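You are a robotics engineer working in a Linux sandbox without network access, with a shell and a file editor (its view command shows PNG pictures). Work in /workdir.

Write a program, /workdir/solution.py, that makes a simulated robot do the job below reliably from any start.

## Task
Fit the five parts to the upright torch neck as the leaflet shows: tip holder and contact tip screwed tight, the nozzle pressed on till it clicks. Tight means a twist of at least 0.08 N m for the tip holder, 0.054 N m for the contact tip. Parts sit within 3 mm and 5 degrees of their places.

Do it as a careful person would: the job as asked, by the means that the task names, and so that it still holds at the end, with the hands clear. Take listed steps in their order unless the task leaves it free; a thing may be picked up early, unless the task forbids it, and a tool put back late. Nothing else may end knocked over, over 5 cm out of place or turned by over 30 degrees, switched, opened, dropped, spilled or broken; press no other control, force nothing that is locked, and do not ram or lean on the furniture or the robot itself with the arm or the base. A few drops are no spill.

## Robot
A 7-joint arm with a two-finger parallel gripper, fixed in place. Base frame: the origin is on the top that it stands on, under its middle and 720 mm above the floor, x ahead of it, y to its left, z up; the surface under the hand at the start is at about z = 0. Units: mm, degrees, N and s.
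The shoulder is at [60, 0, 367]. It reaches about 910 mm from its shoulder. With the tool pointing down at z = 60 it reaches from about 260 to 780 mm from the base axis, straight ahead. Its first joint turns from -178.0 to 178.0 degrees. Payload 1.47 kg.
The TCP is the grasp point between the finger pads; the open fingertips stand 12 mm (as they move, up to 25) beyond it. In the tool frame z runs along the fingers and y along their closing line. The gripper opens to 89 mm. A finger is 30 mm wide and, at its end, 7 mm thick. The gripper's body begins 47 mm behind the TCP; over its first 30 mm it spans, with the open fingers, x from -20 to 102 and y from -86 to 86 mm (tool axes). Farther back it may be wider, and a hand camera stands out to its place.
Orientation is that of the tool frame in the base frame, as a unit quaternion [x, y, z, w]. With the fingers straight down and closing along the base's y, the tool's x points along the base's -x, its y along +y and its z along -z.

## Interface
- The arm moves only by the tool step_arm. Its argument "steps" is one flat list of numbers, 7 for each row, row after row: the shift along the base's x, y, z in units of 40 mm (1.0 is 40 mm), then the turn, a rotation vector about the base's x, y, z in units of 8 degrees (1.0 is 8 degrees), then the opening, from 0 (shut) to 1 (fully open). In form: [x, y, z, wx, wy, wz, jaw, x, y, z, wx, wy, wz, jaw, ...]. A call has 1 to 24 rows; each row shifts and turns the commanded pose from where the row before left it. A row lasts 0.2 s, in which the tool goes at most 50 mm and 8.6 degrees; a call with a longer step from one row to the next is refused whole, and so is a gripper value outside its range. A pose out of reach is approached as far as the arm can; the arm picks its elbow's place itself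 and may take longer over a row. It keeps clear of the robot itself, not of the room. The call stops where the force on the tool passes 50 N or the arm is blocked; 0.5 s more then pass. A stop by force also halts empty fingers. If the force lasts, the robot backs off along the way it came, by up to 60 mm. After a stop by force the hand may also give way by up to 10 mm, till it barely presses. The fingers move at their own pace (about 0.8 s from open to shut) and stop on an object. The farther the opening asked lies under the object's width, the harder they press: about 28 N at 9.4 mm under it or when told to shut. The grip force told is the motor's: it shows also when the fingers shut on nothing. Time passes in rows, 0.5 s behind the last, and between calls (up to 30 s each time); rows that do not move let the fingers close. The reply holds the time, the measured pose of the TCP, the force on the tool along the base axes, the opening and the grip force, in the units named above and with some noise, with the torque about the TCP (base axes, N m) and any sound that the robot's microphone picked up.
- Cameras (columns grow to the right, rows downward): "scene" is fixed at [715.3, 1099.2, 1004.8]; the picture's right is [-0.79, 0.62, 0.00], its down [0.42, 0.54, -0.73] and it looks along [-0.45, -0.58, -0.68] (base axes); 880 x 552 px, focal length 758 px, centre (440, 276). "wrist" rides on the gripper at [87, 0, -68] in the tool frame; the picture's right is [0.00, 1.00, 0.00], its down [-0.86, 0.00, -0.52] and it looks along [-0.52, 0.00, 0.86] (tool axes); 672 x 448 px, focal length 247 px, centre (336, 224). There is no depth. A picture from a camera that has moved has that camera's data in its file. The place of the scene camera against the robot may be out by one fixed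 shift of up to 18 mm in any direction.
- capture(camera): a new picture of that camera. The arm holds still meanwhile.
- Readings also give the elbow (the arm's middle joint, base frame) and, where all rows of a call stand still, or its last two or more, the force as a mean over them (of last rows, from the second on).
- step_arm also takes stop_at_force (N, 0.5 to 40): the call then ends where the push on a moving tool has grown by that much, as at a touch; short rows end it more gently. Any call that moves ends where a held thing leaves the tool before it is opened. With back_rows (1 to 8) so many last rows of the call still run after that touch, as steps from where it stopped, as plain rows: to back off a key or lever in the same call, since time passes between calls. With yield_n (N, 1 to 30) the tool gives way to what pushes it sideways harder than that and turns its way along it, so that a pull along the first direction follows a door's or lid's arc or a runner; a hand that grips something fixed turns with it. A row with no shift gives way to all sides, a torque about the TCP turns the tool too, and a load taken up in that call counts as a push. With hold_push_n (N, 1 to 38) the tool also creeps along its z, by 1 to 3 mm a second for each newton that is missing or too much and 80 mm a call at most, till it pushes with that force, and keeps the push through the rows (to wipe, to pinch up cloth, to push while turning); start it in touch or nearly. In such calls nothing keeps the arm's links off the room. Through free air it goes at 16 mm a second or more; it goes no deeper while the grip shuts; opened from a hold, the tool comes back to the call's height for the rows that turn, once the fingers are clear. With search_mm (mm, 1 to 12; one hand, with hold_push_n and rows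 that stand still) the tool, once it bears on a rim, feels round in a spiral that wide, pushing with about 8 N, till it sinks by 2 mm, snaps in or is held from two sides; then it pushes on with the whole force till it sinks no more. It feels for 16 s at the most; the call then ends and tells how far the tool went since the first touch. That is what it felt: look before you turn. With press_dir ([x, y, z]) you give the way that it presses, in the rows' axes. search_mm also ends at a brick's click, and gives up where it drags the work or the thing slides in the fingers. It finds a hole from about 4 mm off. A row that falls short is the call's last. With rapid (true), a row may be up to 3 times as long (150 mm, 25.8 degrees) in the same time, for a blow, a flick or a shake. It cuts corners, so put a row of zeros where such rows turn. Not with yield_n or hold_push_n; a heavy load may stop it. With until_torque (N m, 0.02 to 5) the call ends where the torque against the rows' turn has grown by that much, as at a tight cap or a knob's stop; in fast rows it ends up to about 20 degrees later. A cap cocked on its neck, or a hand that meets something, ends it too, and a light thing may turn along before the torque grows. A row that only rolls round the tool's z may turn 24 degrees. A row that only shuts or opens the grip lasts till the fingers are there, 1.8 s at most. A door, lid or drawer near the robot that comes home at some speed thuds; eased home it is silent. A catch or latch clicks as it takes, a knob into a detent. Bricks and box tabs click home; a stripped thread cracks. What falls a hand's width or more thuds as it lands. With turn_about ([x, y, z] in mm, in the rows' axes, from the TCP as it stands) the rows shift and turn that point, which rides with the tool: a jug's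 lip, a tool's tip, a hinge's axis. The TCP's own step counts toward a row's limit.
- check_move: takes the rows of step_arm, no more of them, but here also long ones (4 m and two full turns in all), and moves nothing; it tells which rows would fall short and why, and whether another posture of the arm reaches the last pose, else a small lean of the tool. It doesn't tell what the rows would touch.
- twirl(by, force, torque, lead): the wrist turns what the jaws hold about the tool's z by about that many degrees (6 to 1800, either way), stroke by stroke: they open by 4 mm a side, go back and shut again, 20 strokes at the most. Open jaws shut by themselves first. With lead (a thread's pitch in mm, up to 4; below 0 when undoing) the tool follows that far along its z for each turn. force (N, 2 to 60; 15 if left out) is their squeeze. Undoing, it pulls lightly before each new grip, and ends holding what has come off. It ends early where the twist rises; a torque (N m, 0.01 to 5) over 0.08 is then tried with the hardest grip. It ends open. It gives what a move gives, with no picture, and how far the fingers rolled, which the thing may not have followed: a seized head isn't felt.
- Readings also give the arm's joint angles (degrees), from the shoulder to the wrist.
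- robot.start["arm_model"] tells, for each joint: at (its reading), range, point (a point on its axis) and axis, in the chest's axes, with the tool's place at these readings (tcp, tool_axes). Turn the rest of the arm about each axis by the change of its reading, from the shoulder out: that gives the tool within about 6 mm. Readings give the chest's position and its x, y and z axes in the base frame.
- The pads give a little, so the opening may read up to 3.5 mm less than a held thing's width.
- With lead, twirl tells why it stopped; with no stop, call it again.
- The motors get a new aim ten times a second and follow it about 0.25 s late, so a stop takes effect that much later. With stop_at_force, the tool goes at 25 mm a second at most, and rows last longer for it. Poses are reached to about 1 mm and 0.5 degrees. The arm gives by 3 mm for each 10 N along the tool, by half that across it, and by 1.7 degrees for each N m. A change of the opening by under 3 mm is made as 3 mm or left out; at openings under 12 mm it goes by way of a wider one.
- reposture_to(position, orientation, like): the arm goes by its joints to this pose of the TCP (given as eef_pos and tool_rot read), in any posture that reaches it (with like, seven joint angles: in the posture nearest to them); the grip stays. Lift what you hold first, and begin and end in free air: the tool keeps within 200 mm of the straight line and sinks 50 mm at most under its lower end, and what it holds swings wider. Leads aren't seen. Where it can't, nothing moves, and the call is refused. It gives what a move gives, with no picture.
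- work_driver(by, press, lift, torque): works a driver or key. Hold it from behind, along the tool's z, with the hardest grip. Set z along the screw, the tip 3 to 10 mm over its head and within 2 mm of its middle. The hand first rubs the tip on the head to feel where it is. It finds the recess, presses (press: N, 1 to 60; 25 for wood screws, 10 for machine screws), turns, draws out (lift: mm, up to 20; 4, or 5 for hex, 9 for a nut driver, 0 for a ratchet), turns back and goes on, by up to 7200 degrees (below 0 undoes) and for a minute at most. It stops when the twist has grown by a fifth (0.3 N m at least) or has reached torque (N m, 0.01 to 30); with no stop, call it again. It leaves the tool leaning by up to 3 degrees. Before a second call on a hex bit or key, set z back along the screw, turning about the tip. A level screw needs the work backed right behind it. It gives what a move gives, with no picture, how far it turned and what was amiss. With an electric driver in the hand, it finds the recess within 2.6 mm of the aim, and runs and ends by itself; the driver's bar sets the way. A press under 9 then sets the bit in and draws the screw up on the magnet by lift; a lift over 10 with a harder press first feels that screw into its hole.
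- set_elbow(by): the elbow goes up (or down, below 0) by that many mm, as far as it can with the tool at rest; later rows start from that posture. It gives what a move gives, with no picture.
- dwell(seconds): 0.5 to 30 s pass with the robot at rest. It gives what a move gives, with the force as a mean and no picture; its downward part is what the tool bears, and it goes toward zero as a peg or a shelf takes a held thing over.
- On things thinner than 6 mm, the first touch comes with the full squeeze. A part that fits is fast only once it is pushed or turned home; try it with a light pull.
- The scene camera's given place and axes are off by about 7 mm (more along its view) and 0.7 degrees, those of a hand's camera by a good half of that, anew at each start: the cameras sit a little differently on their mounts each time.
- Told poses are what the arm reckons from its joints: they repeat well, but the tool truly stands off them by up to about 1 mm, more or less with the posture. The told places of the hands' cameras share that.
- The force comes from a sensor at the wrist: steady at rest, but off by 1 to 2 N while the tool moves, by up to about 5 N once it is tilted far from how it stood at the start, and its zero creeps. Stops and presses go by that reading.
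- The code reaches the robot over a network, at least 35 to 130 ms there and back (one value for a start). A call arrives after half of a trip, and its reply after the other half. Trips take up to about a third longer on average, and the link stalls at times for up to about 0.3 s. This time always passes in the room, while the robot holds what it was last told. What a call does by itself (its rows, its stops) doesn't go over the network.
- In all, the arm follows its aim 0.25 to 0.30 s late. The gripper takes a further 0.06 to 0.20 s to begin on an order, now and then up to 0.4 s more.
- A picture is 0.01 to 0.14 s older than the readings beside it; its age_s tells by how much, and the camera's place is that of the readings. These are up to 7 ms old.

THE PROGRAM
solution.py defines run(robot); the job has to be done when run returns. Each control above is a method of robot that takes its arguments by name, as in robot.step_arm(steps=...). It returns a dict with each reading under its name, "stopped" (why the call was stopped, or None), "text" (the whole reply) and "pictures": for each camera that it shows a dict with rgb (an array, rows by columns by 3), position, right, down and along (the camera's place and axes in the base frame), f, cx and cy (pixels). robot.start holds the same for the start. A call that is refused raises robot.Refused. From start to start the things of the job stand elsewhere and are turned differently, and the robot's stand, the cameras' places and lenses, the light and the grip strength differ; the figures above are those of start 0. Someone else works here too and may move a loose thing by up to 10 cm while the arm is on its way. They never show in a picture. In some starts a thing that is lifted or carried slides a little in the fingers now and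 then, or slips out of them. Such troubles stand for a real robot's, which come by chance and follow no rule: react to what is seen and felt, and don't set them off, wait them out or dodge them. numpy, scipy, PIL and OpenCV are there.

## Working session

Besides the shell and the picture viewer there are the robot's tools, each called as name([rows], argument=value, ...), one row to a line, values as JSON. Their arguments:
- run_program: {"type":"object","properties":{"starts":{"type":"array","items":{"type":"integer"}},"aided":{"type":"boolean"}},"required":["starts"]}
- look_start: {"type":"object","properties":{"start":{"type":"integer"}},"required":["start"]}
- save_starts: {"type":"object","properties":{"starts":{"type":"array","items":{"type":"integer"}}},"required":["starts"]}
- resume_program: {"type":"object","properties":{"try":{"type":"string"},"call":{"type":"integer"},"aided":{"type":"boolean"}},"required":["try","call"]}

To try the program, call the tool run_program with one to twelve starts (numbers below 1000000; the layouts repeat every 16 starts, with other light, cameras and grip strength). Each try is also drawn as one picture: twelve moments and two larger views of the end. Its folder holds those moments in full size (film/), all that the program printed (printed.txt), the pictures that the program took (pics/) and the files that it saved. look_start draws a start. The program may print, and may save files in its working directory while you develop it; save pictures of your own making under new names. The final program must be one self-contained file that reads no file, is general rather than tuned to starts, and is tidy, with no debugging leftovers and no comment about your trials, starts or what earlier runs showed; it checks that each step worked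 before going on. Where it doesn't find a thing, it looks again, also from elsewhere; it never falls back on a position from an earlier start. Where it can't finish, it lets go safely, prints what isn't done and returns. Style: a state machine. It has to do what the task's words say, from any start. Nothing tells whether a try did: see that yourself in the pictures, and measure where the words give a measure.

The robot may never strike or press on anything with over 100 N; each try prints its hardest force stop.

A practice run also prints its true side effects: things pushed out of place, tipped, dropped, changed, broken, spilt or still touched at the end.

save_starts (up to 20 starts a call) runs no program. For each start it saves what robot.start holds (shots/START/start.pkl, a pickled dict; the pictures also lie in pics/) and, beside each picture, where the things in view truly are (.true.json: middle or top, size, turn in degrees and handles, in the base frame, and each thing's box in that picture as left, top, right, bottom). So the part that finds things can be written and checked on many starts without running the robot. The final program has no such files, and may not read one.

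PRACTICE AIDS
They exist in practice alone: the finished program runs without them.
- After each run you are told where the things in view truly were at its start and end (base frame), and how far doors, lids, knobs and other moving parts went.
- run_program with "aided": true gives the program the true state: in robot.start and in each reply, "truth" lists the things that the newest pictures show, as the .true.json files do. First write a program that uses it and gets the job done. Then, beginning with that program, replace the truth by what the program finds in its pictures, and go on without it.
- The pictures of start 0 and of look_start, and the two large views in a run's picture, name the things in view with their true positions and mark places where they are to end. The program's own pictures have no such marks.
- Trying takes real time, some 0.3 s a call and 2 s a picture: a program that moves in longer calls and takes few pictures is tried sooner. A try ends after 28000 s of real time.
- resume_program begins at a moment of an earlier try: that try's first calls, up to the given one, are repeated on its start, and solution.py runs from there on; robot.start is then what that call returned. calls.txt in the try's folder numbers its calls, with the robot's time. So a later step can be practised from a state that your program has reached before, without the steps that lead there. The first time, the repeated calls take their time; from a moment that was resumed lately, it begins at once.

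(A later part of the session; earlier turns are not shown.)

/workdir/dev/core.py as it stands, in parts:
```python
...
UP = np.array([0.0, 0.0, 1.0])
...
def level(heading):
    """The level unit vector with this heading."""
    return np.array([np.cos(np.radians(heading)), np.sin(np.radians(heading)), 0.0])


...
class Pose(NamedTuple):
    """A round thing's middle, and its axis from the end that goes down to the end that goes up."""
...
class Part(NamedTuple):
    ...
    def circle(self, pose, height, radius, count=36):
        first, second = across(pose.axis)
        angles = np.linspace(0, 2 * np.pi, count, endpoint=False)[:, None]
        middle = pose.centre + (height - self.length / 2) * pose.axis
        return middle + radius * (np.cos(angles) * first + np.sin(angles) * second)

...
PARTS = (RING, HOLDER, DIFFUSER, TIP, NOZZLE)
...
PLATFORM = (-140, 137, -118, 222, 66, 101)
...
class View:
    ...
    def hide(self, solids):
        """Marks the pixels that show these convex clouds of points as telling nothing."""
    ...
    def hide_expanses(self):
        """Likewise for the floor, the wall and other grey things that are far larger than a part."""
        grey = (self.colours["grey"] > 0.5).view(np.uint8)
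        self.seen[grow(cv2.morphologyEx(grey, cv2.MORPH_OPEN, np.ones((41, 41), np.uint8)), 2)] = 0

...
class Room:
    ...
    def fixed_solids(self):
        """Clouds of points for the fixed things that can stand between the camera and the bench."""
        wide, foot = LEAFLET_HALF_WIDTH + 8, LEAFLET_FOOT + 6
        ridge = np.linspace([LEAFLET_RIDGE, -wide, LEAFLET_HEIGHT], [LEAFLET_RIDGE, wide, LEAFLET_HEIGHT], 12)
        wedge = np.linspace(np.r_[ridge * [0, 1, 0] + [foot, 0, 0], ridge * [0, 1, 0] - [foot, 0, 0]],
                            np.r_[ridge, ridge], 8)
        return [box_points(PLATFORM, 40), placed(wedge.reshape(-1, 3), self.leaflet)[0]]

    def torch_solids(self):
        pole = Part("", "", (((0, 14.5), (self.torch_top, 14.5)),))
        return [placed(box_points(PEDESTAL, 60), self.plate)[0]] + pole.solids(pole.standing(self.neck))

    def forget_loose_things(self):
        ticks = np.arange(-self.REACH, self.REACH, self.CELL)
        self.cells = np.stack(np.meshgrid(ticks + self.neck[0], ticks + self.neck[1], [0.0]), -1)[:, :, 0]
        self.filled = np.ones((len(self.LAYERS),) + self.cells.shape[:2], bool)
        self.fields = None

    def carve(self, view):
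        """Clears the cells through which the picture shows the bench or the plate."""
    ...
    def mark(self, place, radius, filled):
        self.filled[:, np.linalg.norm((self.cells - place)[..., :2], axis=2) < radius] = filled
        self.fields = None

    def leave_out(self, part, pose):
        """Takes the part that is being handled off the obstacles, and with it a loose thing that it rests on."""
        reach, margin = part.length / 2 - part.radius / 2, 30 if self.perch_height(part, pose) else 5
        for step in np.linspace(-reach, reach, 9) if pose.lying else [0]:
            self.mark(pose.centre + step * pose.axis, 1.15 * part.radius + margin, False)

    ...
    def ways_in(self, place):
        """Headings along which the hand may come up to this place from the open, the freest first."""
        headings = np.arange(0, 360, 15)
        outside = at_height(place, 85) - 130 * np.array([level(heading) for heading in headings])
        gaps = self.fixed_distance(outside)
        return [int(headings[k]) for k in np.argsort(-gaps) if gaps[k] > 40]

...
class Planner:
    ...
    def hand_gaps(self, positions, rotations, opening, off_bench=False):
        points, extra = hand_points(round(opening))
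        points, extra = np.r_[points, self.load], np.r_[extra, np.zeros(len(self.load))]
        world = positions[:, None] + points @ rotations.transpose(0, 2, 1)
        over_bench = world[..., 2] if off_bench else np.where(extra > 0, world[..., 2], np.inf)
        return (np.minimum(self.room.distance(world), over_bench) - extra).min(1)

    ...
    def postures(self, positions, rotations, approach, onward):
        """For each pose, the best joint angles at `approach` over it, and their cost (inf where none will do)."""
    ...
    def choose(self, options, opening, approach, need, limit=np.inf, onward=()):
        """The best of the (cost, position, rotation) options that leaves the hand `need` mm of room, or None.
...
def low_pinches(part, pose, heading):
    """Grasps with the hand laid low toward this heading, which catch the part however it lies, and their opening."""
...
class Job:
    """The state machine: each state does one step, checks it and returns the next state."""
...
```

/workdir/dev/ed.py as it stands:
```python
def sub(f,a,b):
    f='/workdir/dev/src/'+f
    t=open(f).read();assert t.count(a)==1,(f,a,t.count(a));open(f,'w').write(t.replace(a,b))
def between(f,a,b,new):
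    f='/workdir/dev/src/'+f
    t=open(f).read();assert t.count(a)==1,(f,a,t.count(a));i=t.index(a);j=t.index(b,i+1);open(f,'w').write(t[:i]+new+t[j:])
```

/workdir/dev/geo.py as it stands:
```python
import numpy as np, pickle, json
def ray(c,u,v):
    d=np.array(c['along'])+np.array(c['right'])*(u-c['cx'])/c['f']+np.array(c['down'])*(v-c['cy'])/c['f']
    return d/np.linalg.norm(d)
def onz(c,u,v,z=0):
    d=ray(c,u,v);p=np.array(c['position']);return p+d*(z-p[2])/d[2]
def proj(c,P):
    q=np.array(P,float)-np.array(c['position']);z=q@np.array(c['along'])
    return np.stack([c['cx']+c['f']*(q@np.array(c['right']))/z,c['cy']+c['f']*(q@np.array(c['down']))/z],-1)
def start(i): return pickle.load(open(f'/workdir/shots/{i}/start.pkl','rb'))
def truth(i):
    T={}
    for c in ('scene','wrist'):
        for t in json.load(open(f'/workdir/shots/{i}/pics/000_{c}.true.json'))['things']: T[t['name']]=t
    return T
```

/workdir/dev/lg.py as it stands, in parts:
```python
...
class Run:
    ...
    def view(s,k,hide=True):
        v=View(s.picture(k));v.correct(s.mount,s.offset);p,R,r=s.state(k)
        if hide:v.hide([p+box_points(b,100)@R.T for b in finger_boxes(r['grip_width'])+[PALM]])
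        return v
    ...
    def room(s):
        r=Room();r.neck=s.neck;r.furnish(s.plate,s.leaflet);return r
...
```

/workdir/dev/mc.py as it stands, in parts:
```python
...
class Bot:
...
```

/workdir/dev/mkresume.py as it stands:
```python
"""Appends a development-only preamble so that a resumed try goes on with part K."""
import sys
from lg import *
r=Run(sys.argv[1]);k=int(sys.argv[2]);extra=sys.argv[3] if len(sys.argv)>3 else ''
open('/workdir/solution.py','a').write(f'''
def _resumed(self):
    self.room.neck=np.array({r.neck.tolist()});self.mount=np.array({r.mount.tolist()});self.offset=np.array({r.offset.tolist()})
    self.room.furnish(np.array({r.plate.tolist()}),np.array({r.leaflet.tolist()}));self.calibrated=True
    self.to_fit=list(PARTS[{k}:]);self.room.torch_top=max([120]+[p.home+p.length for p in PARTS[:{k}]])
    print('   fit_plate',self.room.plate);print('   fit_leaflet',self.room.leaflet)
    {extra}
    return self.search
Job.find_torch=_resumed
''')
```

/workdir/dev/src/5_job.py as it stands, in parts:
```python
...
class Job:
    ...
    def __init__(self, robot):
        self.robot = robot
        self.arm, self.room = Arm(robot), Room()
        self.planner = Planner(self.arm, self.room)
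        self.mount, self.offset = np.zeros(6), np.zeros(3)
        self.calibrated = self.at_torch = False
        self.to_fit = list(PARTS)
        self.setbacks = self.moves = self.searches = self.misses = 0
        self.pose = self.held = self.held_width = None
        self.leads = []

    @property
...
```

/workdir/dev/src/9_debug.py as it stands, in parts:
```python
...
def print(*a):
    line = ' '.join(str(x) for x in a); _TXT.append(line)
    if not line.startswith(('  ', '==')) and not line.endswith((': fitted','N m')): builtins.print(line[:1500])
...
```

```bash
cd /workdir; ls runs/055_start9137; head -120 runs/055_start9137/debug.txt | cut -c1-260
```

```text
calls.txt
debug.txt
film
film.png
log.pkl
pics
printed.txt
solution.py
   fit_plate [436.31 150.74  45.  ]
   fit_leaflet [215.38 412.89 316.  ]
== search tip holder held None truth None
   [1] step t168.3 [234.8,82.5,89.9] F[0.3,-0.1,-1.2] M-0.03 w59.6 q[23,7,2,158,0,45,1]    
   choose Reach([416.4  104.77 250.  ] z[ 0.  0. -1.] o60 q[ 16. -13.   0. 144.   0.  49. 130.]) 0.0s
   [2] repo t171.7 [416.8,104.6,250.5] F[-0.1,0.2,-0.4] M0.0 w59.6 q[15,-13,2,144,0,49,129] like[16,-13,0,144,0,49,130]   
   [3] step t172.7 [416.6,104.7,250.3] F[0.0,0.3,-0.3] M0.0 w59.6 q[15,-13,2,144,0,49,129]    
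   [4] picture 1
   choose Reach([482.03 131.08 250.  ] z[-0.  0. -1.] o60 q[ 17.   0.   0. 130.   0.  50.  40.]) 0.0s
   [5] repo t175.4 [482.2,131.7,250.2] F[0.2,0.1,0.0] M0.0 w59.6 q[19,1,-2,130,0,50,41] like[17,0,0,130,0,50,40]   
   [6] step t176.4 [482.0,131.6,250.2] F[0.2,0.4,0.0] M0.0 w59.6 q[19,1,-2,130,0,50,41]    
   [7] picture 2
   choose Reach([455.72 196.71 250.  ] z[-0. -0. -1.] o60 q[ 26.   0.  -0. 130.  -0.  50. -40.]) 0.0s
   [8] repo t178.8 [455.9,196.8,250.1] F[0.3,-0.4,-0.1] M0.0 w59.6 q[22,0,4,130,0,50,-41] like[26,0,0,130,0,50,-40]   
   [9] step t179.8 [456.0,196.7,250.1] F[0.4,-0.5,-0.2] M0.0 w59.6 q[22,0,4,130,0,50,-40]    
   [10] picture 3
   choose Reach([390.09 170.4  250.  ] z[ 0. -0. -1.] o60 q[  27.  -13.   -0.  144.   -0.   49. -130.]) 0.0s
   [11] repo t182.5 [389.9,170.3,249.9] F[0.3,0.1,0.1] M0.01 w59.6 q[27,-13,0,144,0,49,-130] like[27,-13,0,144,0,49,-130]   
   [12] step t183.5 [390.1,170.3,250.1] F[0.4,0.1,0.0] M0.0 w59.6 q[27,-13,0,144,0,49,-130]    
   [13] picture 4
   candidates ((0.94 P([135.11  82.74   7.9 ] az135.0 el0.0))) 0.2s
== inspect tip holder held None truth None
   choose Reach([165.75 108.45 240.  ] z[-0. -0. -1.] o60 q[  85.  -31.  -26.  158.  163.  -51. -147.]) 0.1s
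   [14] repo t188.2 [165.5,108.7,239.8] F[0.1,-0.2,-0.2] M0.0 w59.6 q[86,-31,-27,158,162,-52,-147] like[85,-31,-26,158,163,-51,-147]   
   [15] step t189.2 [166.1,109.0,239.8] F[0.3,-0.1,-0.1] M0.0 w59.6 q[86,-31,-28,158,162,-52,-147]    
   [16] picture 5
   refine (P([135.31  84.53   7.9 ] az133.9 el0.0) 0.45) 0.0s
   refine (P([135.78  83.99   7.9 ] az-45.9 el0.0) 0.43) 0.0s
   band_contrast -0.57 0.0s
   identify (1.00 P([135.78  83.99   7.9 ] az-45.9 el0.0) 3.81) 0.1s
   choose Reach([204.73 141.85 240.  ] z[ 0.  0. -1.] o60 q[ 93. -21. -39. 149. 163. -49.  28.]) 0.2s
   [17] repo t191.5 [165.9,109.1,400.3] F[0.3,0.0,-0.2] M-0.01 w59.6 q[100,-43,-25,137,163,-83,-136] like[100,-43,-25,137,163,-83,-137]   
   [18] repo t195.5 [204.9,142.0,240.3] F[-0.1,0.2,-0.1] M0.0 w59.6 q[91,-20,-37,148,164,-49,26] like[93,-21,-39,149,163,-49,28]   
   [19] step t196.5 [204.9,142.2,240.4] F[0.0,0.2,0.0] M0.0 w59.6 q[91,-20,-37,148,164,-49,26]    
   [20] picture 6
   match_raised (0.55 P([143.64  81.17  20.  ] az0.0 el90.0)) 0.0s
   refine (P([143.03  81.4   14.  ] az0.0 el90.0) 0.87) 0.0s
   refine (P([143.59  81.45  14.  ] az0.0 el-90.0) 0.87) 0.0s
   identify (0.52 P([143.03  81.4   14.  ] az0.0 el90.0) 8.00) 0.2s
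   choose Reach([173.67 107.11 240.  ] z[-0. -0. -1.] o60 q[  83.  -30.  -27.  157.  163.  -51. -150.]) 0.2s
   [21] repo t201.7 [173.9,106.9,400.1] F[0.1,-0.2,-0.5] M0.0 w59.6 q[97,-42,-26,137,163,-83,-140] like[97,-42,-26,137,163,-83,-140]   
   [22] repo t203.1 [173.5,107.3,240.2] F[-0.2,-0.2,0.4] M0.01 w59.6 q[85,-30,-28,157,162,-51,-149] like[83,-30,-27,157,163,-51,-150]   
   [23] step t204.1 [173.5,107.3,240.1] F[0.2,-0.2,0.6] M0.01 w59.6 q[85,-30,-28,157,162,-51,-149]    
   [24] picture 7
   refine (P([136.2   83.75   7.9 ] az132.8 el0.0) 0.45) 0.0s
   refine (P([136.16  83.8    7.9 ] az-47.2 el0.0) 0.44) 0.0s
   band_contrast -0.07 0.0s
   band_contrast -1.10 0.0s
   band_contrast -0.07 0.0s
   identify (1.00 P([136.16  83.8    7.9 ] az-47.2 el0.0) 2.76) 0.2s
== take tip holder held None truth None
   choose None 0.0s
   choose None 0.0s
   choose None 0.0s
   choose None 0.4s
   choose None 0.0s
   choose None 0.4s
   choose None 0.0s
   choose None 0.4s
   choose None 0.0s
   choose None 0.4s
== draw_out tip holder held None truth None
   choose None 0.0s
   choose None 0.0s
   choose None 0.0s
   choose None 0.0s
   choose None 0.0s
   choose None 0.0s
   choose None 0.0s
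   choose None 0.0s
   choose None 0.0s
== shove tip holder held None truth None
   choose None 0.2s
   choose None 0.2s
   choose None 0.2s
   choose None 0.2s
   choose None 0.2s
   choose None 0.2s
   choose None 0.2s
   choose None 0.2s
   choose None 0.2s
   choose None 0.2s
   choose None 0.2s
   choose None 0.2s
   choose None 0.2s
   choose None 0.2s
   choose None 0.2s
   choose None 0.2s
   choose None 0.2s
   choose None 0.2s
   choose None 0.2s
   choose None 0.2s
   choose None 0.2s
   choose None 0.2s
   choose None 0.3s
   choose None 0.3s
   choose None 0.3s
   choose None 0.3s
   choose None 0.3s
   choose None 0.3s
   choose None 0.3s
   choose None 0.3s
tip holder: there is no way to get at it
== recover tip holder held None truth None
   [25] step t216.4 [173.5,107.4,240.0] F[0.0,-0.3,0.0] M0.01 w59.6 q[86,-31,-29,158,161,-52,-147]    
   [26] step t217.9 [173.5,107.4,240.0] F[-0.1,-0.1,0.1] M0.01 w59.6 q[86,-31,-29,158,161,-52,-148]    
== search tip holder held None truth None
   choose Reach([390.09 170.4  250.  ] z[ 0. -0. -1.] o60 q[  27.  -13.   -0.  144.   -0.   49. -130.]) 0.0s
   [27] repo t221.9 [390.6,169.9,250.1] F[0.3,0.4,-0.1] M0.01 w59.6 q[30,-13,-3,144,-1,49,-129] like[27,-13,0,144,0,49,-130]   
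   [28] step t222.9 [390.6,170.2,250.2] F[0.3,0.1,-0.3] M0.01 w59.6 q[30,-13,-3,144,-1,49,-129]    
   [29] picture 8
   choose Reach([455.72 196.71 250.  ] z[-0. -0. -1.] o60 q[ 26.   0.  -0. 130.  -0.  50. -40.]) 0.0s
   [30] repo t225.6 [456.1,196.9,249.9] F[0.6,-0.3,-0.1] M0.0 w59.6 q[24,1,2,130,0,50,-40] like[26,0,0,130,0,50,-40]   
   [31] step t226.6 [456.0,197.0,249.6] F[0.1,-0.4,0.4] M0.0 w59.6 q[24,1,2,130,0,50,-40]    
   [32] picture 9
   choose Reach([482.03 131.08 250.  ] z[-0.  0. -1.] o60 q[ 17.   0.   0. 130.   0.  50.  40.]) 0.0s
   [33] repo t229.1 [482.6,131.2,250.3] F[0.4,0.1,-0.3] M0.0 w59.6 q[20,0,-2,130,0,50,40] like[17,0,0,130,0,50,40]   
   [34] step t230.1 [482.4,130.8,249.9] F[0.5,0.2,-0.3] M0.0 w59.6 q[20,1,-2,130,0,50,40]    
   [35] picture 10
   choose Reach([416.4  104.77 250.  ] z[ 0.  0. -1.] o60 q[ 16. -13.   0. 144.   0.  49. 130.]) 0.0s
```

```bash
cd /workdir; ls runs/055_start9137/pics | head -20; cat dev/mc4.py
```

```text
132_wrist.json
132_wrist.png
135_wrist.json
135_wrist.png
138_wrist.json
138_wrist.png
142_wrist.json
142_wrist.png
145_wrist.json
145_wrist.png
150_wrist.json
150_wrist.png
154_wrist.json
154_wrist.png
160_wrist.json
160_wrist.png
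163_wrist.json
163_wrist.png
167_wrist.json
167_wrist.png
"""Planning for parts round the rim of the platform."""
from mc import *
def plan_draw(j):
    part,pose=j.part,j.pose
    for n,heading in enumerate(j.room.ways_in(pose.centre)):
        stroke,(o,opening)=85*level(heading),low_pinches(part,pose,heading)
        o=[(c,p-stroke,R) for c,p,R in o]
        reach=j.planner.choose(o,opening,40,need=1.5,onward=np.linspace(stroke/4,stroke,4))
        if reach: return n,heading,reach
def one(seed):
    rng=np.random.default_rng(seed);k=seed%5
    i,xy=[(1,lambda:[rng.uniform(105,185),rng.uniform(-20,170)]),(14,lambda:[rng.uniform(105,185),rng.uniform(-20,170)]),(0,lambda:[rng.uniform(40,170),rng.uniform(190,270)]),(5,lambda:[rng.uniform(105,185),rng.uniform(-160,20)])][seed//5%4]
    j=setup(i,k);part=j.part
    while True:
        c=np.r_[xy(),0]
        stand=rng.random()<(0.8 if part in (RING,DIFFUSER) else 0.0)
        j.pose=part.standing(c) if stand else Pose(at_height(c,part.radius),level(rng.uniform(0,360)))
        if clear(j,j.pose)>0: break
    t=time.process_time();nxt=j.take().__name__;extra=''
    if nxt=='draw_out':
        r=plan_draw(j)
        extra='NONE' if not r else f'#{r[0]} h{r[1]} tilt{np.degrees(np.arccos(-r[2].rotation[2,2])):.0f} o{r[2].opening:.0f} q{np.round(r[2].joints).astype(int).tolist()}'
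        if r:
            j.arm.width=r[2].opening
            if min(j.planner.tightness(route) for c_,route in j.planner.routes(r[2].joints))==np.inf: extra+=' NOROUTE'
    return box_distance(at_height(c,66),PLATFORM[:4]+(-999,999)),f'L{i} {part.name[-6:]} {c[:2].round().tolist()} a{heading_of(j.pose.axis)%180 if j.pose.lying else -1:.0f} {nxt} {extra} {time.process_time()-t:.0f}s'
if __name__=='__main__':
    with Pool(2) as p: R=p.map(one,eval(sys.argv[1]),chunksize=1)
    for d,l in sorted(R): print(round(d),l)
```

View /workdir/runs/055_start9137/film.png

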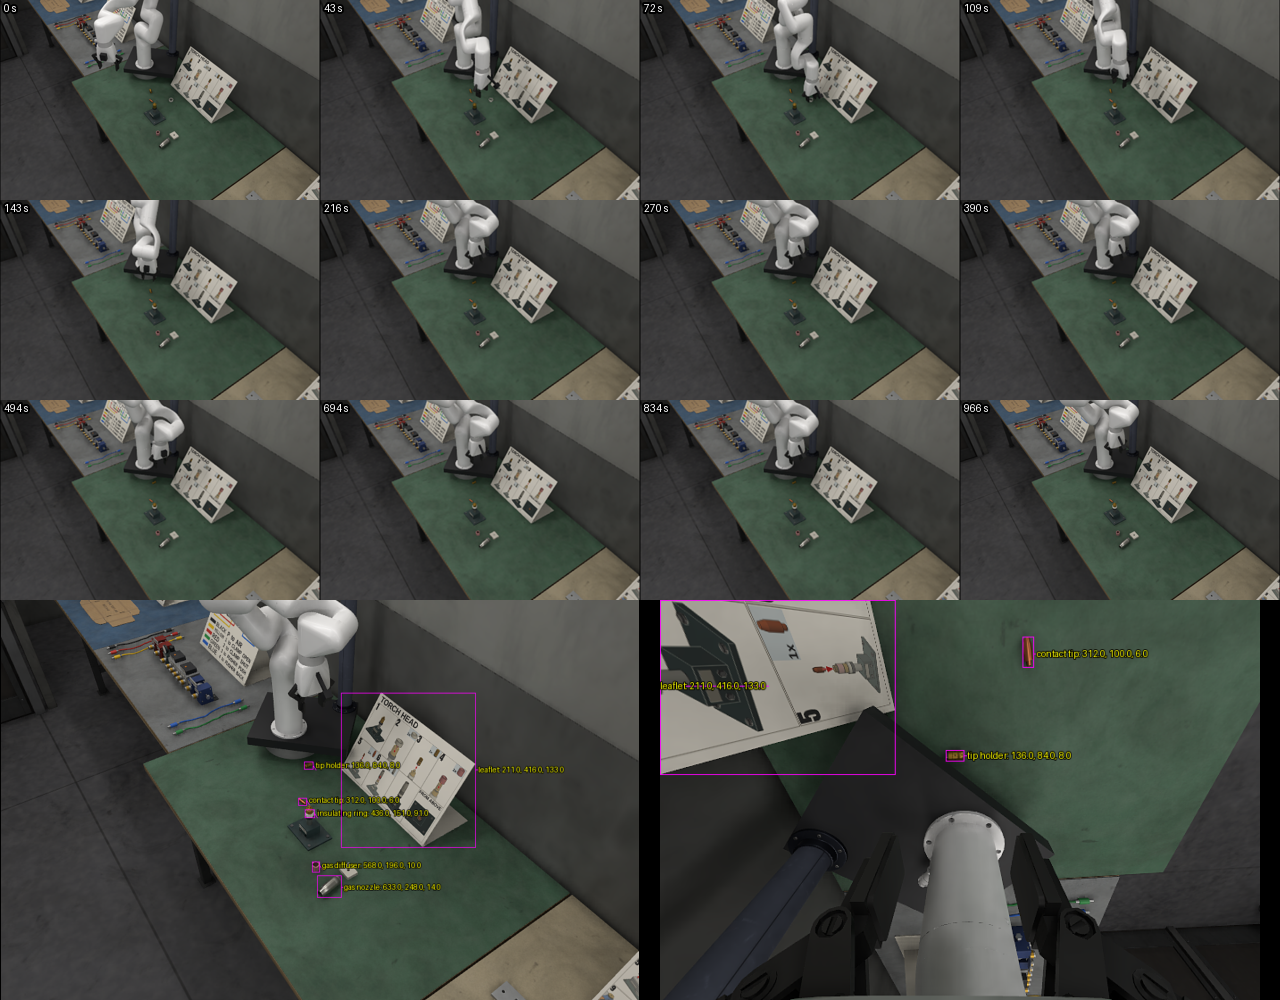

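```bash
cd /workdir/dev; cat mock.py; cat lg.py; cat mc.py
```

```text
"""Planning-only mock: truth geometry, kinematic arm."""
import sys,time,pickle,os;sys.path.insert(0,'/workdir/dev')
from core import *
import core
from geo import start,truth
np.set_printoptions(precision=1,suppress=True,linewidth=200)
def layout(i):
    f=f'/workdir/dev/lay{i}.pkl'
    if os.path.exists(f): return pickle.load(open(f,'rb'))
    s=start(i);v=View(s['pictures']['scene']);neck=spot_neck(v)[1];plate=fit_plate([v],neck);neck=at_height(plate,0)
    L=fit_leaflet([v],neck);T=truth(i)
    if 'leaflet' in T:
        c=np.array(T['leaflet']['centre']);h=T['leaflet']['yaw']+90
        if level(h)@(neck-c)<0:h+=180
        L=np.array([c[0],c[1],h])
    r=(neck,plate,L,T,{k:s[k] for k in s if k!='pictures'});pickle.dump(r,open(f,'wb'));return r
class Bot:
    class Refused(Exception):pass
    def __init__(s,st): s.start=st;s.q=np.array(st['joint angles'],float);s.w=89.;p,f=forward(s.q[None]);s.p,s.R=p[0,7],f[0,7];s.t=0
    def rep(s,stopped=None): return dict(eef_pos=s.p,tool_rot=Rotation.from_matrix(s.R).as_quat(),grip_width=s.w,stopped=stopped,text='',**{'joint angles':s.q})
    def step_arm(s,steps,**k):
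        for r in np.reshape(steps,(-1,7)):
            s.p=s.p+r[:3]*40;s.R=turn(r[3:6]*8)@s.R;s.w=r[6]*89 if r[6] else s.w
            if r[:6].any():
                q,ok=inverse(s.p[None],s.R[None],s.q[None]);s.q=q[0]
                if not ok[0] or abs(s.q[6])>175: return s.rep(f'IK {s.p} {s.q}')
        return s.rep()
    def reposture_to(s,position,orientation,like):
        s.p=np.array(position);s.R=Rotation.from_quat(orientation).as_matrix();s.q=np.array(like);return s.rep()
class Mock(Job):
    def setup(s,i,rng=None,verbose=False):
        neck,plate,L,T,_=layout(i);r=s.room;r.neck,r.plate,r.leaflet=neck,plate,L;s.calibrated=True;s.v=verbose;s.hist=[]
        s.true={p.name:Pose(np.array(T[p.name]['centre'],float),UP if T[p.name]['tilt']==0 else level(T[p.name]['yaw']-90)) for p in PARTS}
        front=unit((neck-SHOULDER)*[1,1,0]) if L is None else level(L[2])
        if rng is not None:
            for p in PARTS:
                for _ in range(50):
                    o=s.true[p.name];c=o.centre+rng.uniform(0,100)*level(rng.uniform(0,360))*(rng.random()<.5)
                    n=Pose(c,o.axis if not o.lying else level(rng.uniform(0,360)))
                    pts=np.concatenate(p.solids(n,8));pts=np.r_[pts,[n.centre]]
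                    if r.distance(pts).min()>6 and np.linalg.norm((c-SHOULDER)[:2])<770 and all(np.linalg.norm(c-s.true[x.name].centre)>(p.length+x.length)/2+15 for x in PARTS if x is not p):
                        s.true[p.name]=n;break
        s.paint()
    def paint(s):
        r=s.room;r.forget_loose_things();r.filled[:]=False
        r.filled[:,0:4,0:4]=True
        if not hasattr(s,'far'): s.far=(np.linalg.norm(r.cells-r.neck,axis=2)>400)|(r.distance(r.cells+2*UP)<0)
        r.filled[:,s.far]=True
        for p in s.to_fit:
            o=s.true[p.name]
            for k in np.linspace(-p.length/2+p.radius*.7,p.length/2-p.radius*.7,15) if o.lying else [0]:
                m=np.linalg.norm((r.cells-o.centre-k*o.axis)[...,:2],axis=2)<p.radius+3
                for l,(h,_) in zip(r.filled,r.LAYERS):
                    if h<2*o.centre[2]+4:l[m]=True
        r.fields=None
    def look(s): return None
    def note(s,*a):
        s.hist.append(a[0])
        if s.v:print('   ',*a)
    def search(s):
        s.room.filled=None;n=len(s.tour(s.room.neck,250,50,lambda:0));s.paint()
        if n<4:s.note(f'tour{n}')
        s.leads=[s.true[s.part.name]];return s.inspect
    def inspect(s):
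        s.paint();s.arm.jaws(s.LOOK_OPENING);pose=s.true[s.part.name];reach=s.viewpoint(pose)
        if reach is None: raise Setback('no viewpoint')
        s.planner.travel(reach);s.arm.line(reach.position);s.pose=pose;s.room.leave_out(s.part,pose);return s.take
    def grasp(s,reach):
        s.planner.travel(reach);s.arm.jaws(reach.opening);s.arm.line(reach.position);s.robot.w=2*s.part.radius;s.arm.jaws(0.)
        s.held=in_hand(s.pose,s.arm.position,s.arm.rotation);s.planner.load=np.concatenate(s.part.solids(s.held,8))
        s.note('g','tilt',round(np.degrees(np.arccos(min(1,-reach.rotation[2,2])))),reach.position,reach.opening,s.arm.joints.round(),s.held);s.arm.rise(reach.approach)
    def set_down(s,options):
        part=s.part;reach=s.planner.choose(options,2*part.radius+16,approach=45,need=6)
        if reach is None: raise Setback('no place')
        s.planner.travel(reach);s.arm.line(reach.position);s.true[part.name]=in_room(s.held,s.arm.position,s.arm.rotation)
        s.note('up' if s.true[part.name].upright else 'aside',s.true[part.name],s.arm.joints.round());s.let_go(reach.opening);s.arm.rise(45+part.length/2);return s.inspect
    def slip_on(s):
        part=s.part;s.arm.line(s.over_torch(s.arm.aim_rotation,part.seat));s.back_off();s.note('OK|',s.arm.joints.round())
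        s.room.torch_top=max(s.room.torch_top,part.home+part.length);s.to_fit.pop(0);s.moves=0;return s.search if s.to_fit else None
    def give_up(s): raise Setback('gave up')
    def run(s):
        st=s.search
        while st:
            try: st=st()
            except Setback as e:
                s.note(f'FAIL[{s.part.name} {st.__name__} {e} {s.true[s.part.name].centre} r{np.linalg.norm((s.true[s.part.name].centre-SHOULDER)[:2]):.0f}]')
                if s.v: raise
                s.held=None;s.planner.load=np.empty((0,3));s.to_fit.pop(0);s.moves=0
                s.robot.__init__(s.robot.start);s.arm.take(s.robot.rep(),True);st=s.search if s.to_fit else None
def one(i,seed=None,v=False):
    j=Mock(Bot(layout(i)[4]));j.setup(i,None if seed is None else np.random.default_rng(seed*16+i),v);t=time.time();j.run()
    return f"{i} {seed} {' '.join(j.hist)} {time.time()-t:.0f}s"
def _one(a):return one(*a)
if __name__=='__main__':
    from multiprocessing import Pool
    seeds=[None] if len(sys.argv)<2 else range(int(sys.argv[1]),int(sys.argv[2]))
    with Pool(2) as P:
        for r in P.imap(_one,[(i,s) for s in seeds for i in range(16)]):
            if seeds==[None] or 'FAIL' in r or r.count('aside')>3:print(r,flush=True)
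import sys,pickle,glob,os;sys.path.insert(0,'/workdir/dev')
from core import *
np.set_printoptions(precision=1,suppress=True,linewidth=200)
class Run:
    def __init__(s,name):
        s.dir=glob.glob(f'/workdir/runs/{name}')[0];s.log=pickle.load(open(s.dir+'/log.pkl','rb'))
        files=[f for f in sorted(glob.glob(s.dir+'/pics/*.png'),key=lambda f:int(os.path.basename(f).split('_')[0])) if not os.path.basename(f).startswith('000')]
        caps=[k for k,e in enumerate(s.log) if e[0]=='capture'];s.files=dict(zip(caps,files));s.caps=caps
        import re
        t=open(s.dir+'/debug.txt').read();m=re.search(r'END \[(.*?)\] \[(.*?)\] \[(.*?)\]',t)
        s.neck,s.mount,s.offset=(np.array(x.split(),float) for x in m.groups())
        g=lambda n:(lambda m:np.array(m[-1].split(),float) if m else None)(re.findall(n+r' \[(.*?)\]',t))
        s.plate,s.leaflet=g('fit_plate'),g('fit_leaflet')
    def state(s,k):
        while not isinstance(s.log[k][2],dict) or 'eef_pos' not in s.log[k][2]:k-=1
        r=s.log[k][2];return np.array(r['eef_pos']),Rotation.from_quat(r['tool_rot']).as_matrix(),r
    def truth(s,k,name):
        while k>=0:
            r=s.log[k][2]
            if isinstance(r,dict):
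                t=r.get('truth') or [];t=t.get('things',[]) if isinstance(t,dict) else t
                for x in t:
                    if name in x['name']:return x
            k-=1
    def picture(s,k):
        (c,p),=s.log[k][2]['pictures'].items();return dict(p,rgb=cv2.imread(s.files[k])[...,::-1].copy())
    def view(s,k,hide=True):
        v=View(s.picture(k));v.correct(s.mount,s.offset);p,R,r=s.state(k)
        if hide:v.hide([p+box_points(b,100)@R.T for b in finger_boxes(r['grip_width'])+[PALM]])
        return v
    def states(s):
        import re
        out=[]
        for line in open(s.dir+'/debug.txt'):
            m=re.match(r'== (\w+) (.*?) held',line)
            if m: out.append([m.group(1),m.group(2),[]])
            m=re.match(r'   \[(\d+)\] picture',line)
            if m: out[-1][2].append(int(m.group(1)))
        return out
    def room(s):
        r=Room();r.neck=s.neck;r.furnish(s.plate,s.leaflet);return r
    def show(s,name,a,b):
        for k in range(a,b+1):
            n,args,r=s.log[k]
            if n=='capture':print(k,'pic');continue
            if not isinstance(r,dict):continue
            p,R,_=s.state(k);t=s.truth(k,name)
            print(k,n[:4],p,'z',R[:,2].round(2).tolist(),'w',r['grip_width'],r['grip_force'],'| T',t['centre'],t['yaw'],t['tilt'],'inhand',(np.array(t['centre'])-p)@R,(r['stopped'] or '')[:40])
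if __name__=='__main__': Run(sys.argv[1]).show(sys.argv[2],int(sys.argv[3]),int(sys.argv[4]))
"""How often has a part near the stand no grasp?"""
import sys,time,pickle
from core import *
import core
from mock import layout
from multiprocessing import Pool
np.set_printoptions(precision=1,suppress=True,linewidth=200)
class Bot:
    class Refused(Exception):pass
    def __init__(s,st): s.start=dict(st,stopped=None)
class Got(Exception):pass
class M(Job):
    def grasp(s,reach,span): s.got=(reach,span)
def setup(i,k):
    neck,plate,L,T,st=layout(i)
    j=M(Bot(st));r=j.room;r.neck=neck;r.furnish(plate,L);j.calibrated=True
    j.to_fit=list(PARTS[k:]);r.torch_top=max([120]+[p.home+p.length for p in PARTS[:k]])
    r.forget_loose_things();r.filled[:]=False;r.filled[:,:4,:4]=True
    return j
def clear(j,pose):
    pts=np.concatenate([j.part.circle(pose,h,np.interp(h,*np.array(sum(j.part.pieces,())).T if len(j.part.pieces)==1 else ([0,6.2,6.3,24.5,33],[3.6,3.6,5.9,5.9,3.8])),12) for h in np.linspace(0,j.part.length,9)])
    return j.room.fixed_distance(pts).min()
def sample_pose(j,rng):
    part,r=j.part,j.room
    while True:
        c=r.neck+np.r_[rng.uniform(-110,110,2),0]
        floor=8 if r.off_plate(c)<0 else 0
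        stand=part is not NOZZLE and rng.random()<(0.6 if part is RING else 0.2 if part is DIFFUSER else 0.0)
        pose=part.standing(c,floor) if stand else Pose(at_height(c,floor+part.radius),level(rng.uniform(0,360)))
        if clear(j,pose)<-0.01: continue
        if rng.random()<0.5 and pose.lying:   # roll till it meets something
            d=np.cross(UP,pose.axis);d*=np.sign(d@(r.neck-c))
            for _ in range(120):
                n=Pose(pose.centre+d,pose.axis)
                if clear(j,n)<-0.01 or (floor and r.off_plate(n.centre)>0): break
                pose=n
            else: continue
            if floor and r.off_plate(n.centre)>0: continue
        return pose
def one(seed):
    rng=np.random.default_rng(seed);i=int(rng.integers(16));k=seed%5
    j=setup(i,k);j.pose=sample_pose(j,rng);t=time.process_time()
    loc=j.room.local(j.pose.centre,j.room.plate);h=(heading_of(j.pose.axis)-j.room.plate[2])%180 if j.pose.lying else -1
    try: nxt=j.take().__name__;reach,span=j.got;play=reach.opening-span if hasattr(reach,'opening') else 0;kind='end' if span!=2*j.part.radius else 'side'
    except Setback as e: nxt,play,kind='NONE',0,''
    return seed,i,k,loc,h,nxt,kind,round(play),time.process_time()-t
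if __name__=='__main__':
    with Pool(8) as p: R=p.map(one,range(int(sys.argv[1])))
    pickle.dump(R,open('/tmp/mc.pkl','wb'))
    from collections import Counter
    for k in range(5): print(PARTS[k].name,dict(Counter((r[5][:5],r[6],r[7]) for r in R if r[2]==k)))
    print('time',np.mean([r[8] for r in R]),max(r[8] for r in R))
    for r in R:
        if r[5]=='NONE': print(r[0],r[1],PARTS[r[2]].name,r[3],round(r[4]))
```

```bash
cd /workdir/dev; cat > do1.py <<'EOF'
from lg import *
from mc import Bot
r=Run('055_start9137')
allf=[f for f in sorted(glob.glob(r.dir+'/pics/*.png'),key=lambda f:int(os.path.basename(f).split('_')[0]))]
print(len(allf),len(r.caps),allf[:10])
EOF
python do1.py
```

```text
117 117 ['/workdir/runs/055_start9137/pics/132_wrist.png', '/workdir/runs/055_start9137/pics/135_wrist.png', '/workdir/runs/055_start9137/pics/138_wrist.png', '/workdir/runs/055_start9137/pics/142_wrist.png', '/workdir/runs/055_start9137/pics/145_wrist.png', '/workdir/runs/055_start9137/pics/150_wrist.png', '/workdir/runs/055_start9137/pics/154_wrist.png', '/workdir/runs/055_start9137/pics/160_wrist.png', '/workdir/runs/055_start9137/pics/163_wrist.png', '/workdir/runs/055_start9137/pics/167_wrist.png']
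```

```bash
cd /workdir/dev; cat > do1.py <<'EOF'
from lg import *
from mc import Bot
r=Run('055_start9137')
j=Job(Bot(r.log[24][2]));j.room=j.planner.room=room=r.room();j.to_fit=list(PARTS[1:]);j.calibrated=True
room.forget_loose_things()
for n,k in enumerate(r.caps[:7]):
    v=r.view(k);v.hide(room.fixed_solids()+room.torch_solids())
    if n<4:v.hide_expanses()
    room.carve(v)
j.pose=pose=Pose(np.array([136.16,83.8,7.9]),level(-47.2));part=j.part
room.leave_out(part,pose)
img=(room.filled.sum(0)*60).astype(np.uint8)
img=cv2.cvtColor(img,cv2.COLOR_GRAY2BGR)
px=lambda p:tuple(((np.array(p)[:2]-room.cells[0,0,:2])/2).astype(int).tolist())
cv2.rectangle(img,px(PLATFORM[0:3:2]),px(PLATFORM[1:4:2]),(0,0,255));cv2.circle(img,px(pose.centre),4,(0,255,0));cv2.circle(img,px((0,0)),62,(255,0,0))
cv2.imwrite('v.png',cv2.resize(img[::-1],None,fx=1.6,fy=1.6,interpolation=0))
if __name__=='__main__':
  for heading in room.ways_in(pose.centre):
    stroke,(o,opening)=85*level(heading),low_pinches(part,pose,heading)
    P=np.array([x[1] for x in o]);R=np.array([x[2] for x in o])
    g=[j.planner.hand_gaps(P-stroke+s,R,opening) for s in (40*UP,0,stroke/2,stroke)]
    f=room.filled;room.filled=None
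    g2=[j.planner.hand_gaps(P-stroke+s,R,opening) for s in (40*UP,0,stroke/2,stroke)];room.filled=f
    k=np.min(g2,0).argmax()
    print(heading,round(opening),k,np.array(g)[:,k],np.array(g2)[:,k],j.planner.postures(P-stroke,R,40,stroke)[1])
EOF
python do1.py
```

```text
Traceback (most recent call last):
  File "/workdir/dev/do1.py", line 4, in <module>
    j=Job(Bot(r.log[24][2]));j.room=j.planner.room=room=r.room();j.to_fit=list(PARTS[1:]);j.calibrated=True
  File "/workdir/dev/core.py", line 1292, in __init__
    self.arm, self.room = Arm(robot), Room()
                          ~~~^^^^^^^
  File "/workdir/dev/core.py", line 873, in __init__
    self.take(robot.start, adopt=True)
    ~~~~~~~~~^^^^^^^^^^^^^^^^^^^^^^^^^
  File "/workdir/dev/core.py", line 877, in take
    self.position = np.array(reply["eef_pos"], float)
                             ~~~~~^^^^^^^^^^^
KeyError: 'eef_pos'
```

View /workdir/dev/v.png

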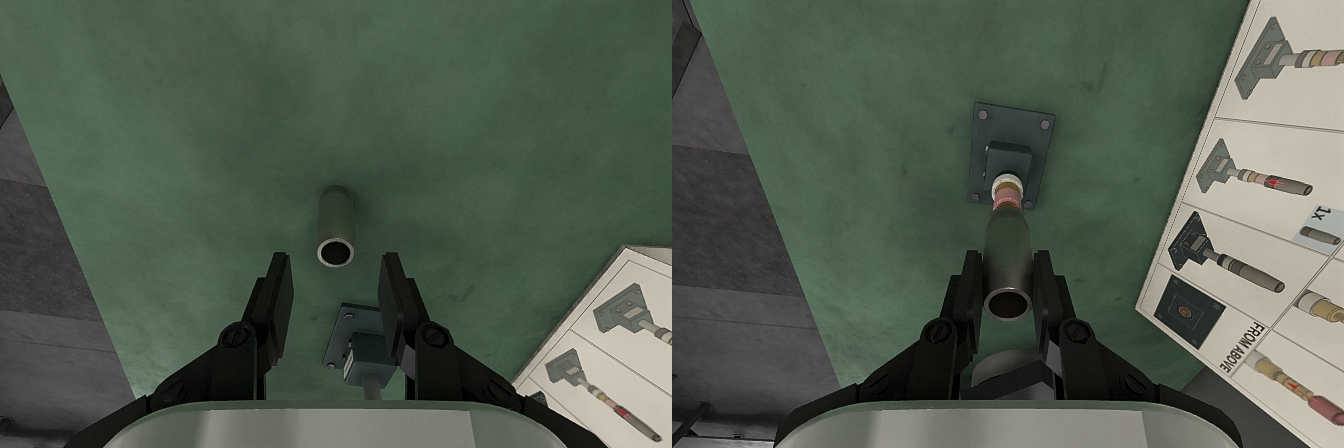

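```bash
cd /workdir/dev; sed -i 's/Bot(r.log\[24\]\[2\])/Bot(r.log[23][2])/' do1.py; python do1.py
```

```text
180 43 3 [29.5 11.1  3.5  1.4] [29.5 23.3 30.7  6. ] [ inf  inf  inf  inf  inf  inf  inf  inf  inf  inf 23.2  inf]
195 44 3 [34.9  9.1  3.   0.5] [35.2 24.4 30.7  9.8] [inf inf inf inf inf inf inf inf inf inf inf inf]
165 40 3 [48.5  9.5  8.8  0. ] [67.1 30.7 30.7  5.7] [ inf  inf  inf  inf 18.8 18.9 19.  19.1 17.4 17.5 17.6 17.7]
210 43 3 [39.2 12.4 18.2  0. ] [39.2 27.4 30.7  8.2] [inf inf inf inf inf inf inf inf inf inf inf inf]
150 35 3 [53.9 29.9 25.6  0. ] [55.  30.7 25.6  3.4] [ inf  inf  inf  inf 17.5 17.7 17.8 17.9 16.  16.2 16.3 16.5]
225 41 0 [28.1  2.4  2.2 -5.9] [28.1 21.3 12.8 -5.9] [ inf  inf  inf  inf 23.7 23.7 23.7 23.7 22.6 22.6 22.6 22.6]
135 29 3 [ 38.7  30.7  17.1 -11.2] [ 38.7  30.7  17.1 -11.2] [ inf  inf  inf  inf 17.5 17.5 17.5 17.4 17.1 16.6 16.6 16.5]
240 43 0 [  3.  -11.8  -6.9 -17.5] [  3.  -11.8  -6.9 -17.5] [inf inf inf inf inf inf inf inf inf inf inf inf]
120 33 3 [ 13.1  15.8  -9.2 -28.3] [ 13.1  15.8  -9.2 -28.3] [ inf  inf  inf  inf 19.6 19.  18.4 17.8  inf 21.4 20.8 20.2]
```

View /workdir/dev/v.png

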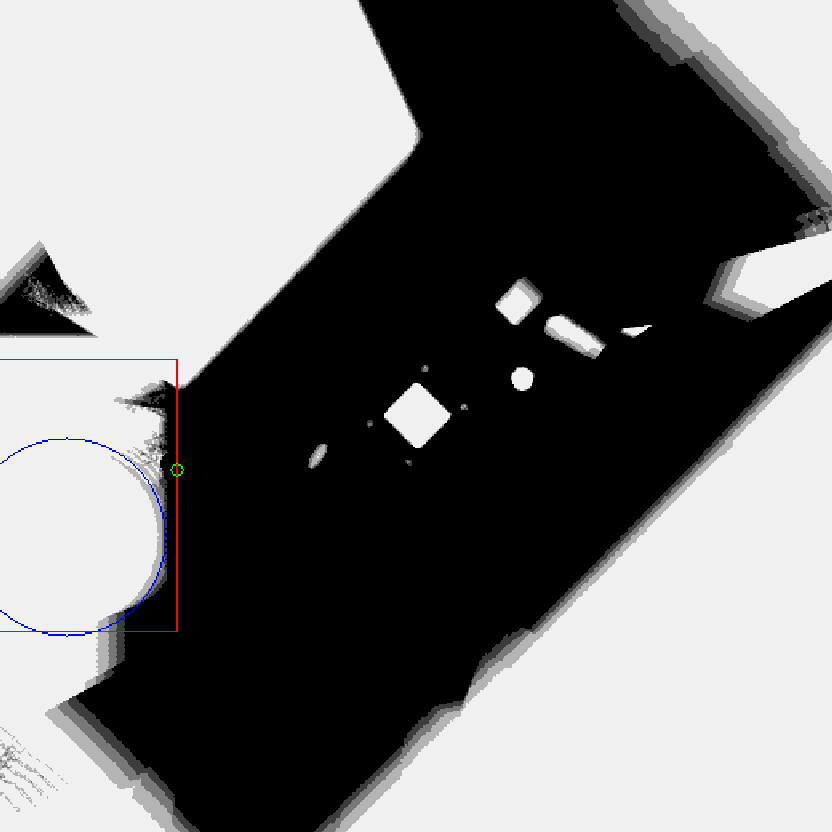

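```bash
cd /workdir/dev; cat > do2.py <<'EOF'
from do1 import *
room.mark(pose.centre,50,False)
for heading in room.ways_in(pose.centre):
    stroke,(o,opening)=85*level(heading),low_pinches(part,pose,heading)
    P=np.array([x[1] for x in o]);R=np.array([x[2] for x in o])
    g=np.min([j.planner.hand_gaps(P-stroke+s,R,opening) for s in (40*UP,0,stroke/4,stroke/2,stroke*.75,stroke)],0)
    q,c=j.planner.postures(P-stroke,R,40,stroke)
    print(heading,round(opening),g,c)
    o=[(c,p-stroke,R) for c,p,R in o]
    print(j.planner.choose(o,opening,40,need=1.5,onward=np.linspace(stroke/4,stroke,4)))
EOF
python do2.py
```

```text
180 43 [ 0.1  0.   0.   0.  -1.2  0.3  1.8  3.3 -7.3 -6.2 -5.1 -3.9] [ inf  inf  inf  inf  inf  inf  inf  inf  inf  inf 23.2  inf]
None
195 44 [  0.    0.    0.    0.    2.2   3.6   5.    6.4 -10.6  -9.4  -8.2  -7. ] [inf inf inf inf inf inf inf inf inf inf inf inf]
None
165 40 [ 1.4  2.8  4.2  5.7 -0.1  1.1  2.4  3.8 -4.3 -1.9  0.7  1.6] [ inf  inf  inf  inf 18.8 18.9 19.  19.1 17.4 17.5 17.6 17.7]
Reach(position=array([232.1,  58.1,  28.9]), rotation=array([[-0.6,  0.3, -0.8],
       [ 0.2,  1. ,  0.2],
       [ 0.8,  0. , -0.6]]), opening=np.float64(39.86408672056953), approach=40, joints=array([   3.5,   58.1,   -4.5,  112.8, -163. ,  -63.9,   -1.2]))
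210 43 [  5.8   6.5   7.3   8.2  -0.8  -0.5  -0.5  -0.5 -11.   -9.8  -8.6  -7.5] [inf inf inf inf inf inf inf inf inf inf inf inf]
None
150 35 [ -5.3  -2.5   0.4   3.4 -10.5  -7.9  -5.2  -2.3 -16.  -13.7 -11.3  -8.8] [ inf  inf  inf  inf 17.5 17.7 17.8 17.9 16.  16.2 16.3 16.5]
None
225 41 [ -5.9  -5.9  -5.9  -5.9 -12.7 -12.7 -12.7 -12.7 -18.8 -18.8 -18.8 -18.8] [ inf  inf  inf  inf 23.7 23.7 23.7 23.7 22.6 22.6 22.6 22.6]
None
135 29 [-17.1 -15.4 -13.4 -11.2 -19.5 -18.2 -16.7 -14.9 -21.8 -20.5 -19.6 -18.3] [ inf  inf  inf  inf 17.5 17.5 17.5 17.4 17.1 16.6 16.6 16.5]
None
240 43 [-17.5 -17.5 -17.5 -17.5 -20.  -20.  -20.  -20.  -20.3 -20.3 -20.3 -20.3] [inf inf inf inf inf inf inf inf inf inf inf inf]
None
120 33 [-31.2 -29.8 -28.6 -28.3 -33.2 -32.6 -31.6 -30.3 -33.6 -33.6 -33.6 -33.1] [ inf  inf  inf  inf 19.6 19.  18.4 17.8  inf 21.4 20.8 20.2]
None
```

```bash
cd /workdir/dev; cat > e_tmp.py <<'EOF'
from ed import *
sub('5_job.py', """        self.misses = 0
        for heading in self.room.ways_in(pose.centre):
""", """        self.misses = 0
        self.room.mark(pose.centre, 50, False)      # in the platform's shadow, bare bench cannot be told by its colour
        for heading in self.room.ways_in(pose.centre):
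""")
EOF
python e_tmp.py; awk 'length>120' src/[1-5]*.py; sh build.sh; python mkresume.py 049_start9137 1 "self.to_fit=self.to_fit[:1]"
```

```text
1934 solution.py
```

resume_program(try="048_start9137", call=104)

```text
start 9137: the program ran to its end; ended at 481 s after 133 calls; force stops 0; side effects: none; picture: runs/056_start9137/film.png
truly, at the start (base frame, mm): insulating ring middle [280.0, 227.0, 6.0], turned 76.0 degrees; gas diffuser middle [568.0, 196.0, 10.0], turned -104.0 degrees; tip holder middle [224.0, 77.0, 8.0], turned 23.0 degrees; contact tip middle [312.0, 100.0, 6.0], turned 56.0 degrees; gas nozzle middle [633.0, 248.0, 14.0], turned -33.0 degrees
truly, at the end (base frame, mm): insulating ring middle [436.0, 151.0, 91.0], turned 53.0 degrees; gas diffuser middle [568.0, 196.0, 10.0], turned -104.0 degrees; tip holder middle [436.0, 151.0, 125.0], turned 101.0 degrees; contact tip middle [312.0, 100.0, 6.0], turned 56.0 degrees; gas nozzle middle [633.0, 248.0, 14.0], turned -33.0 degrees; leaflet middle [211.0, 416.0, 133.0], turned 45.0 degrees
All five parts are fitted.
```

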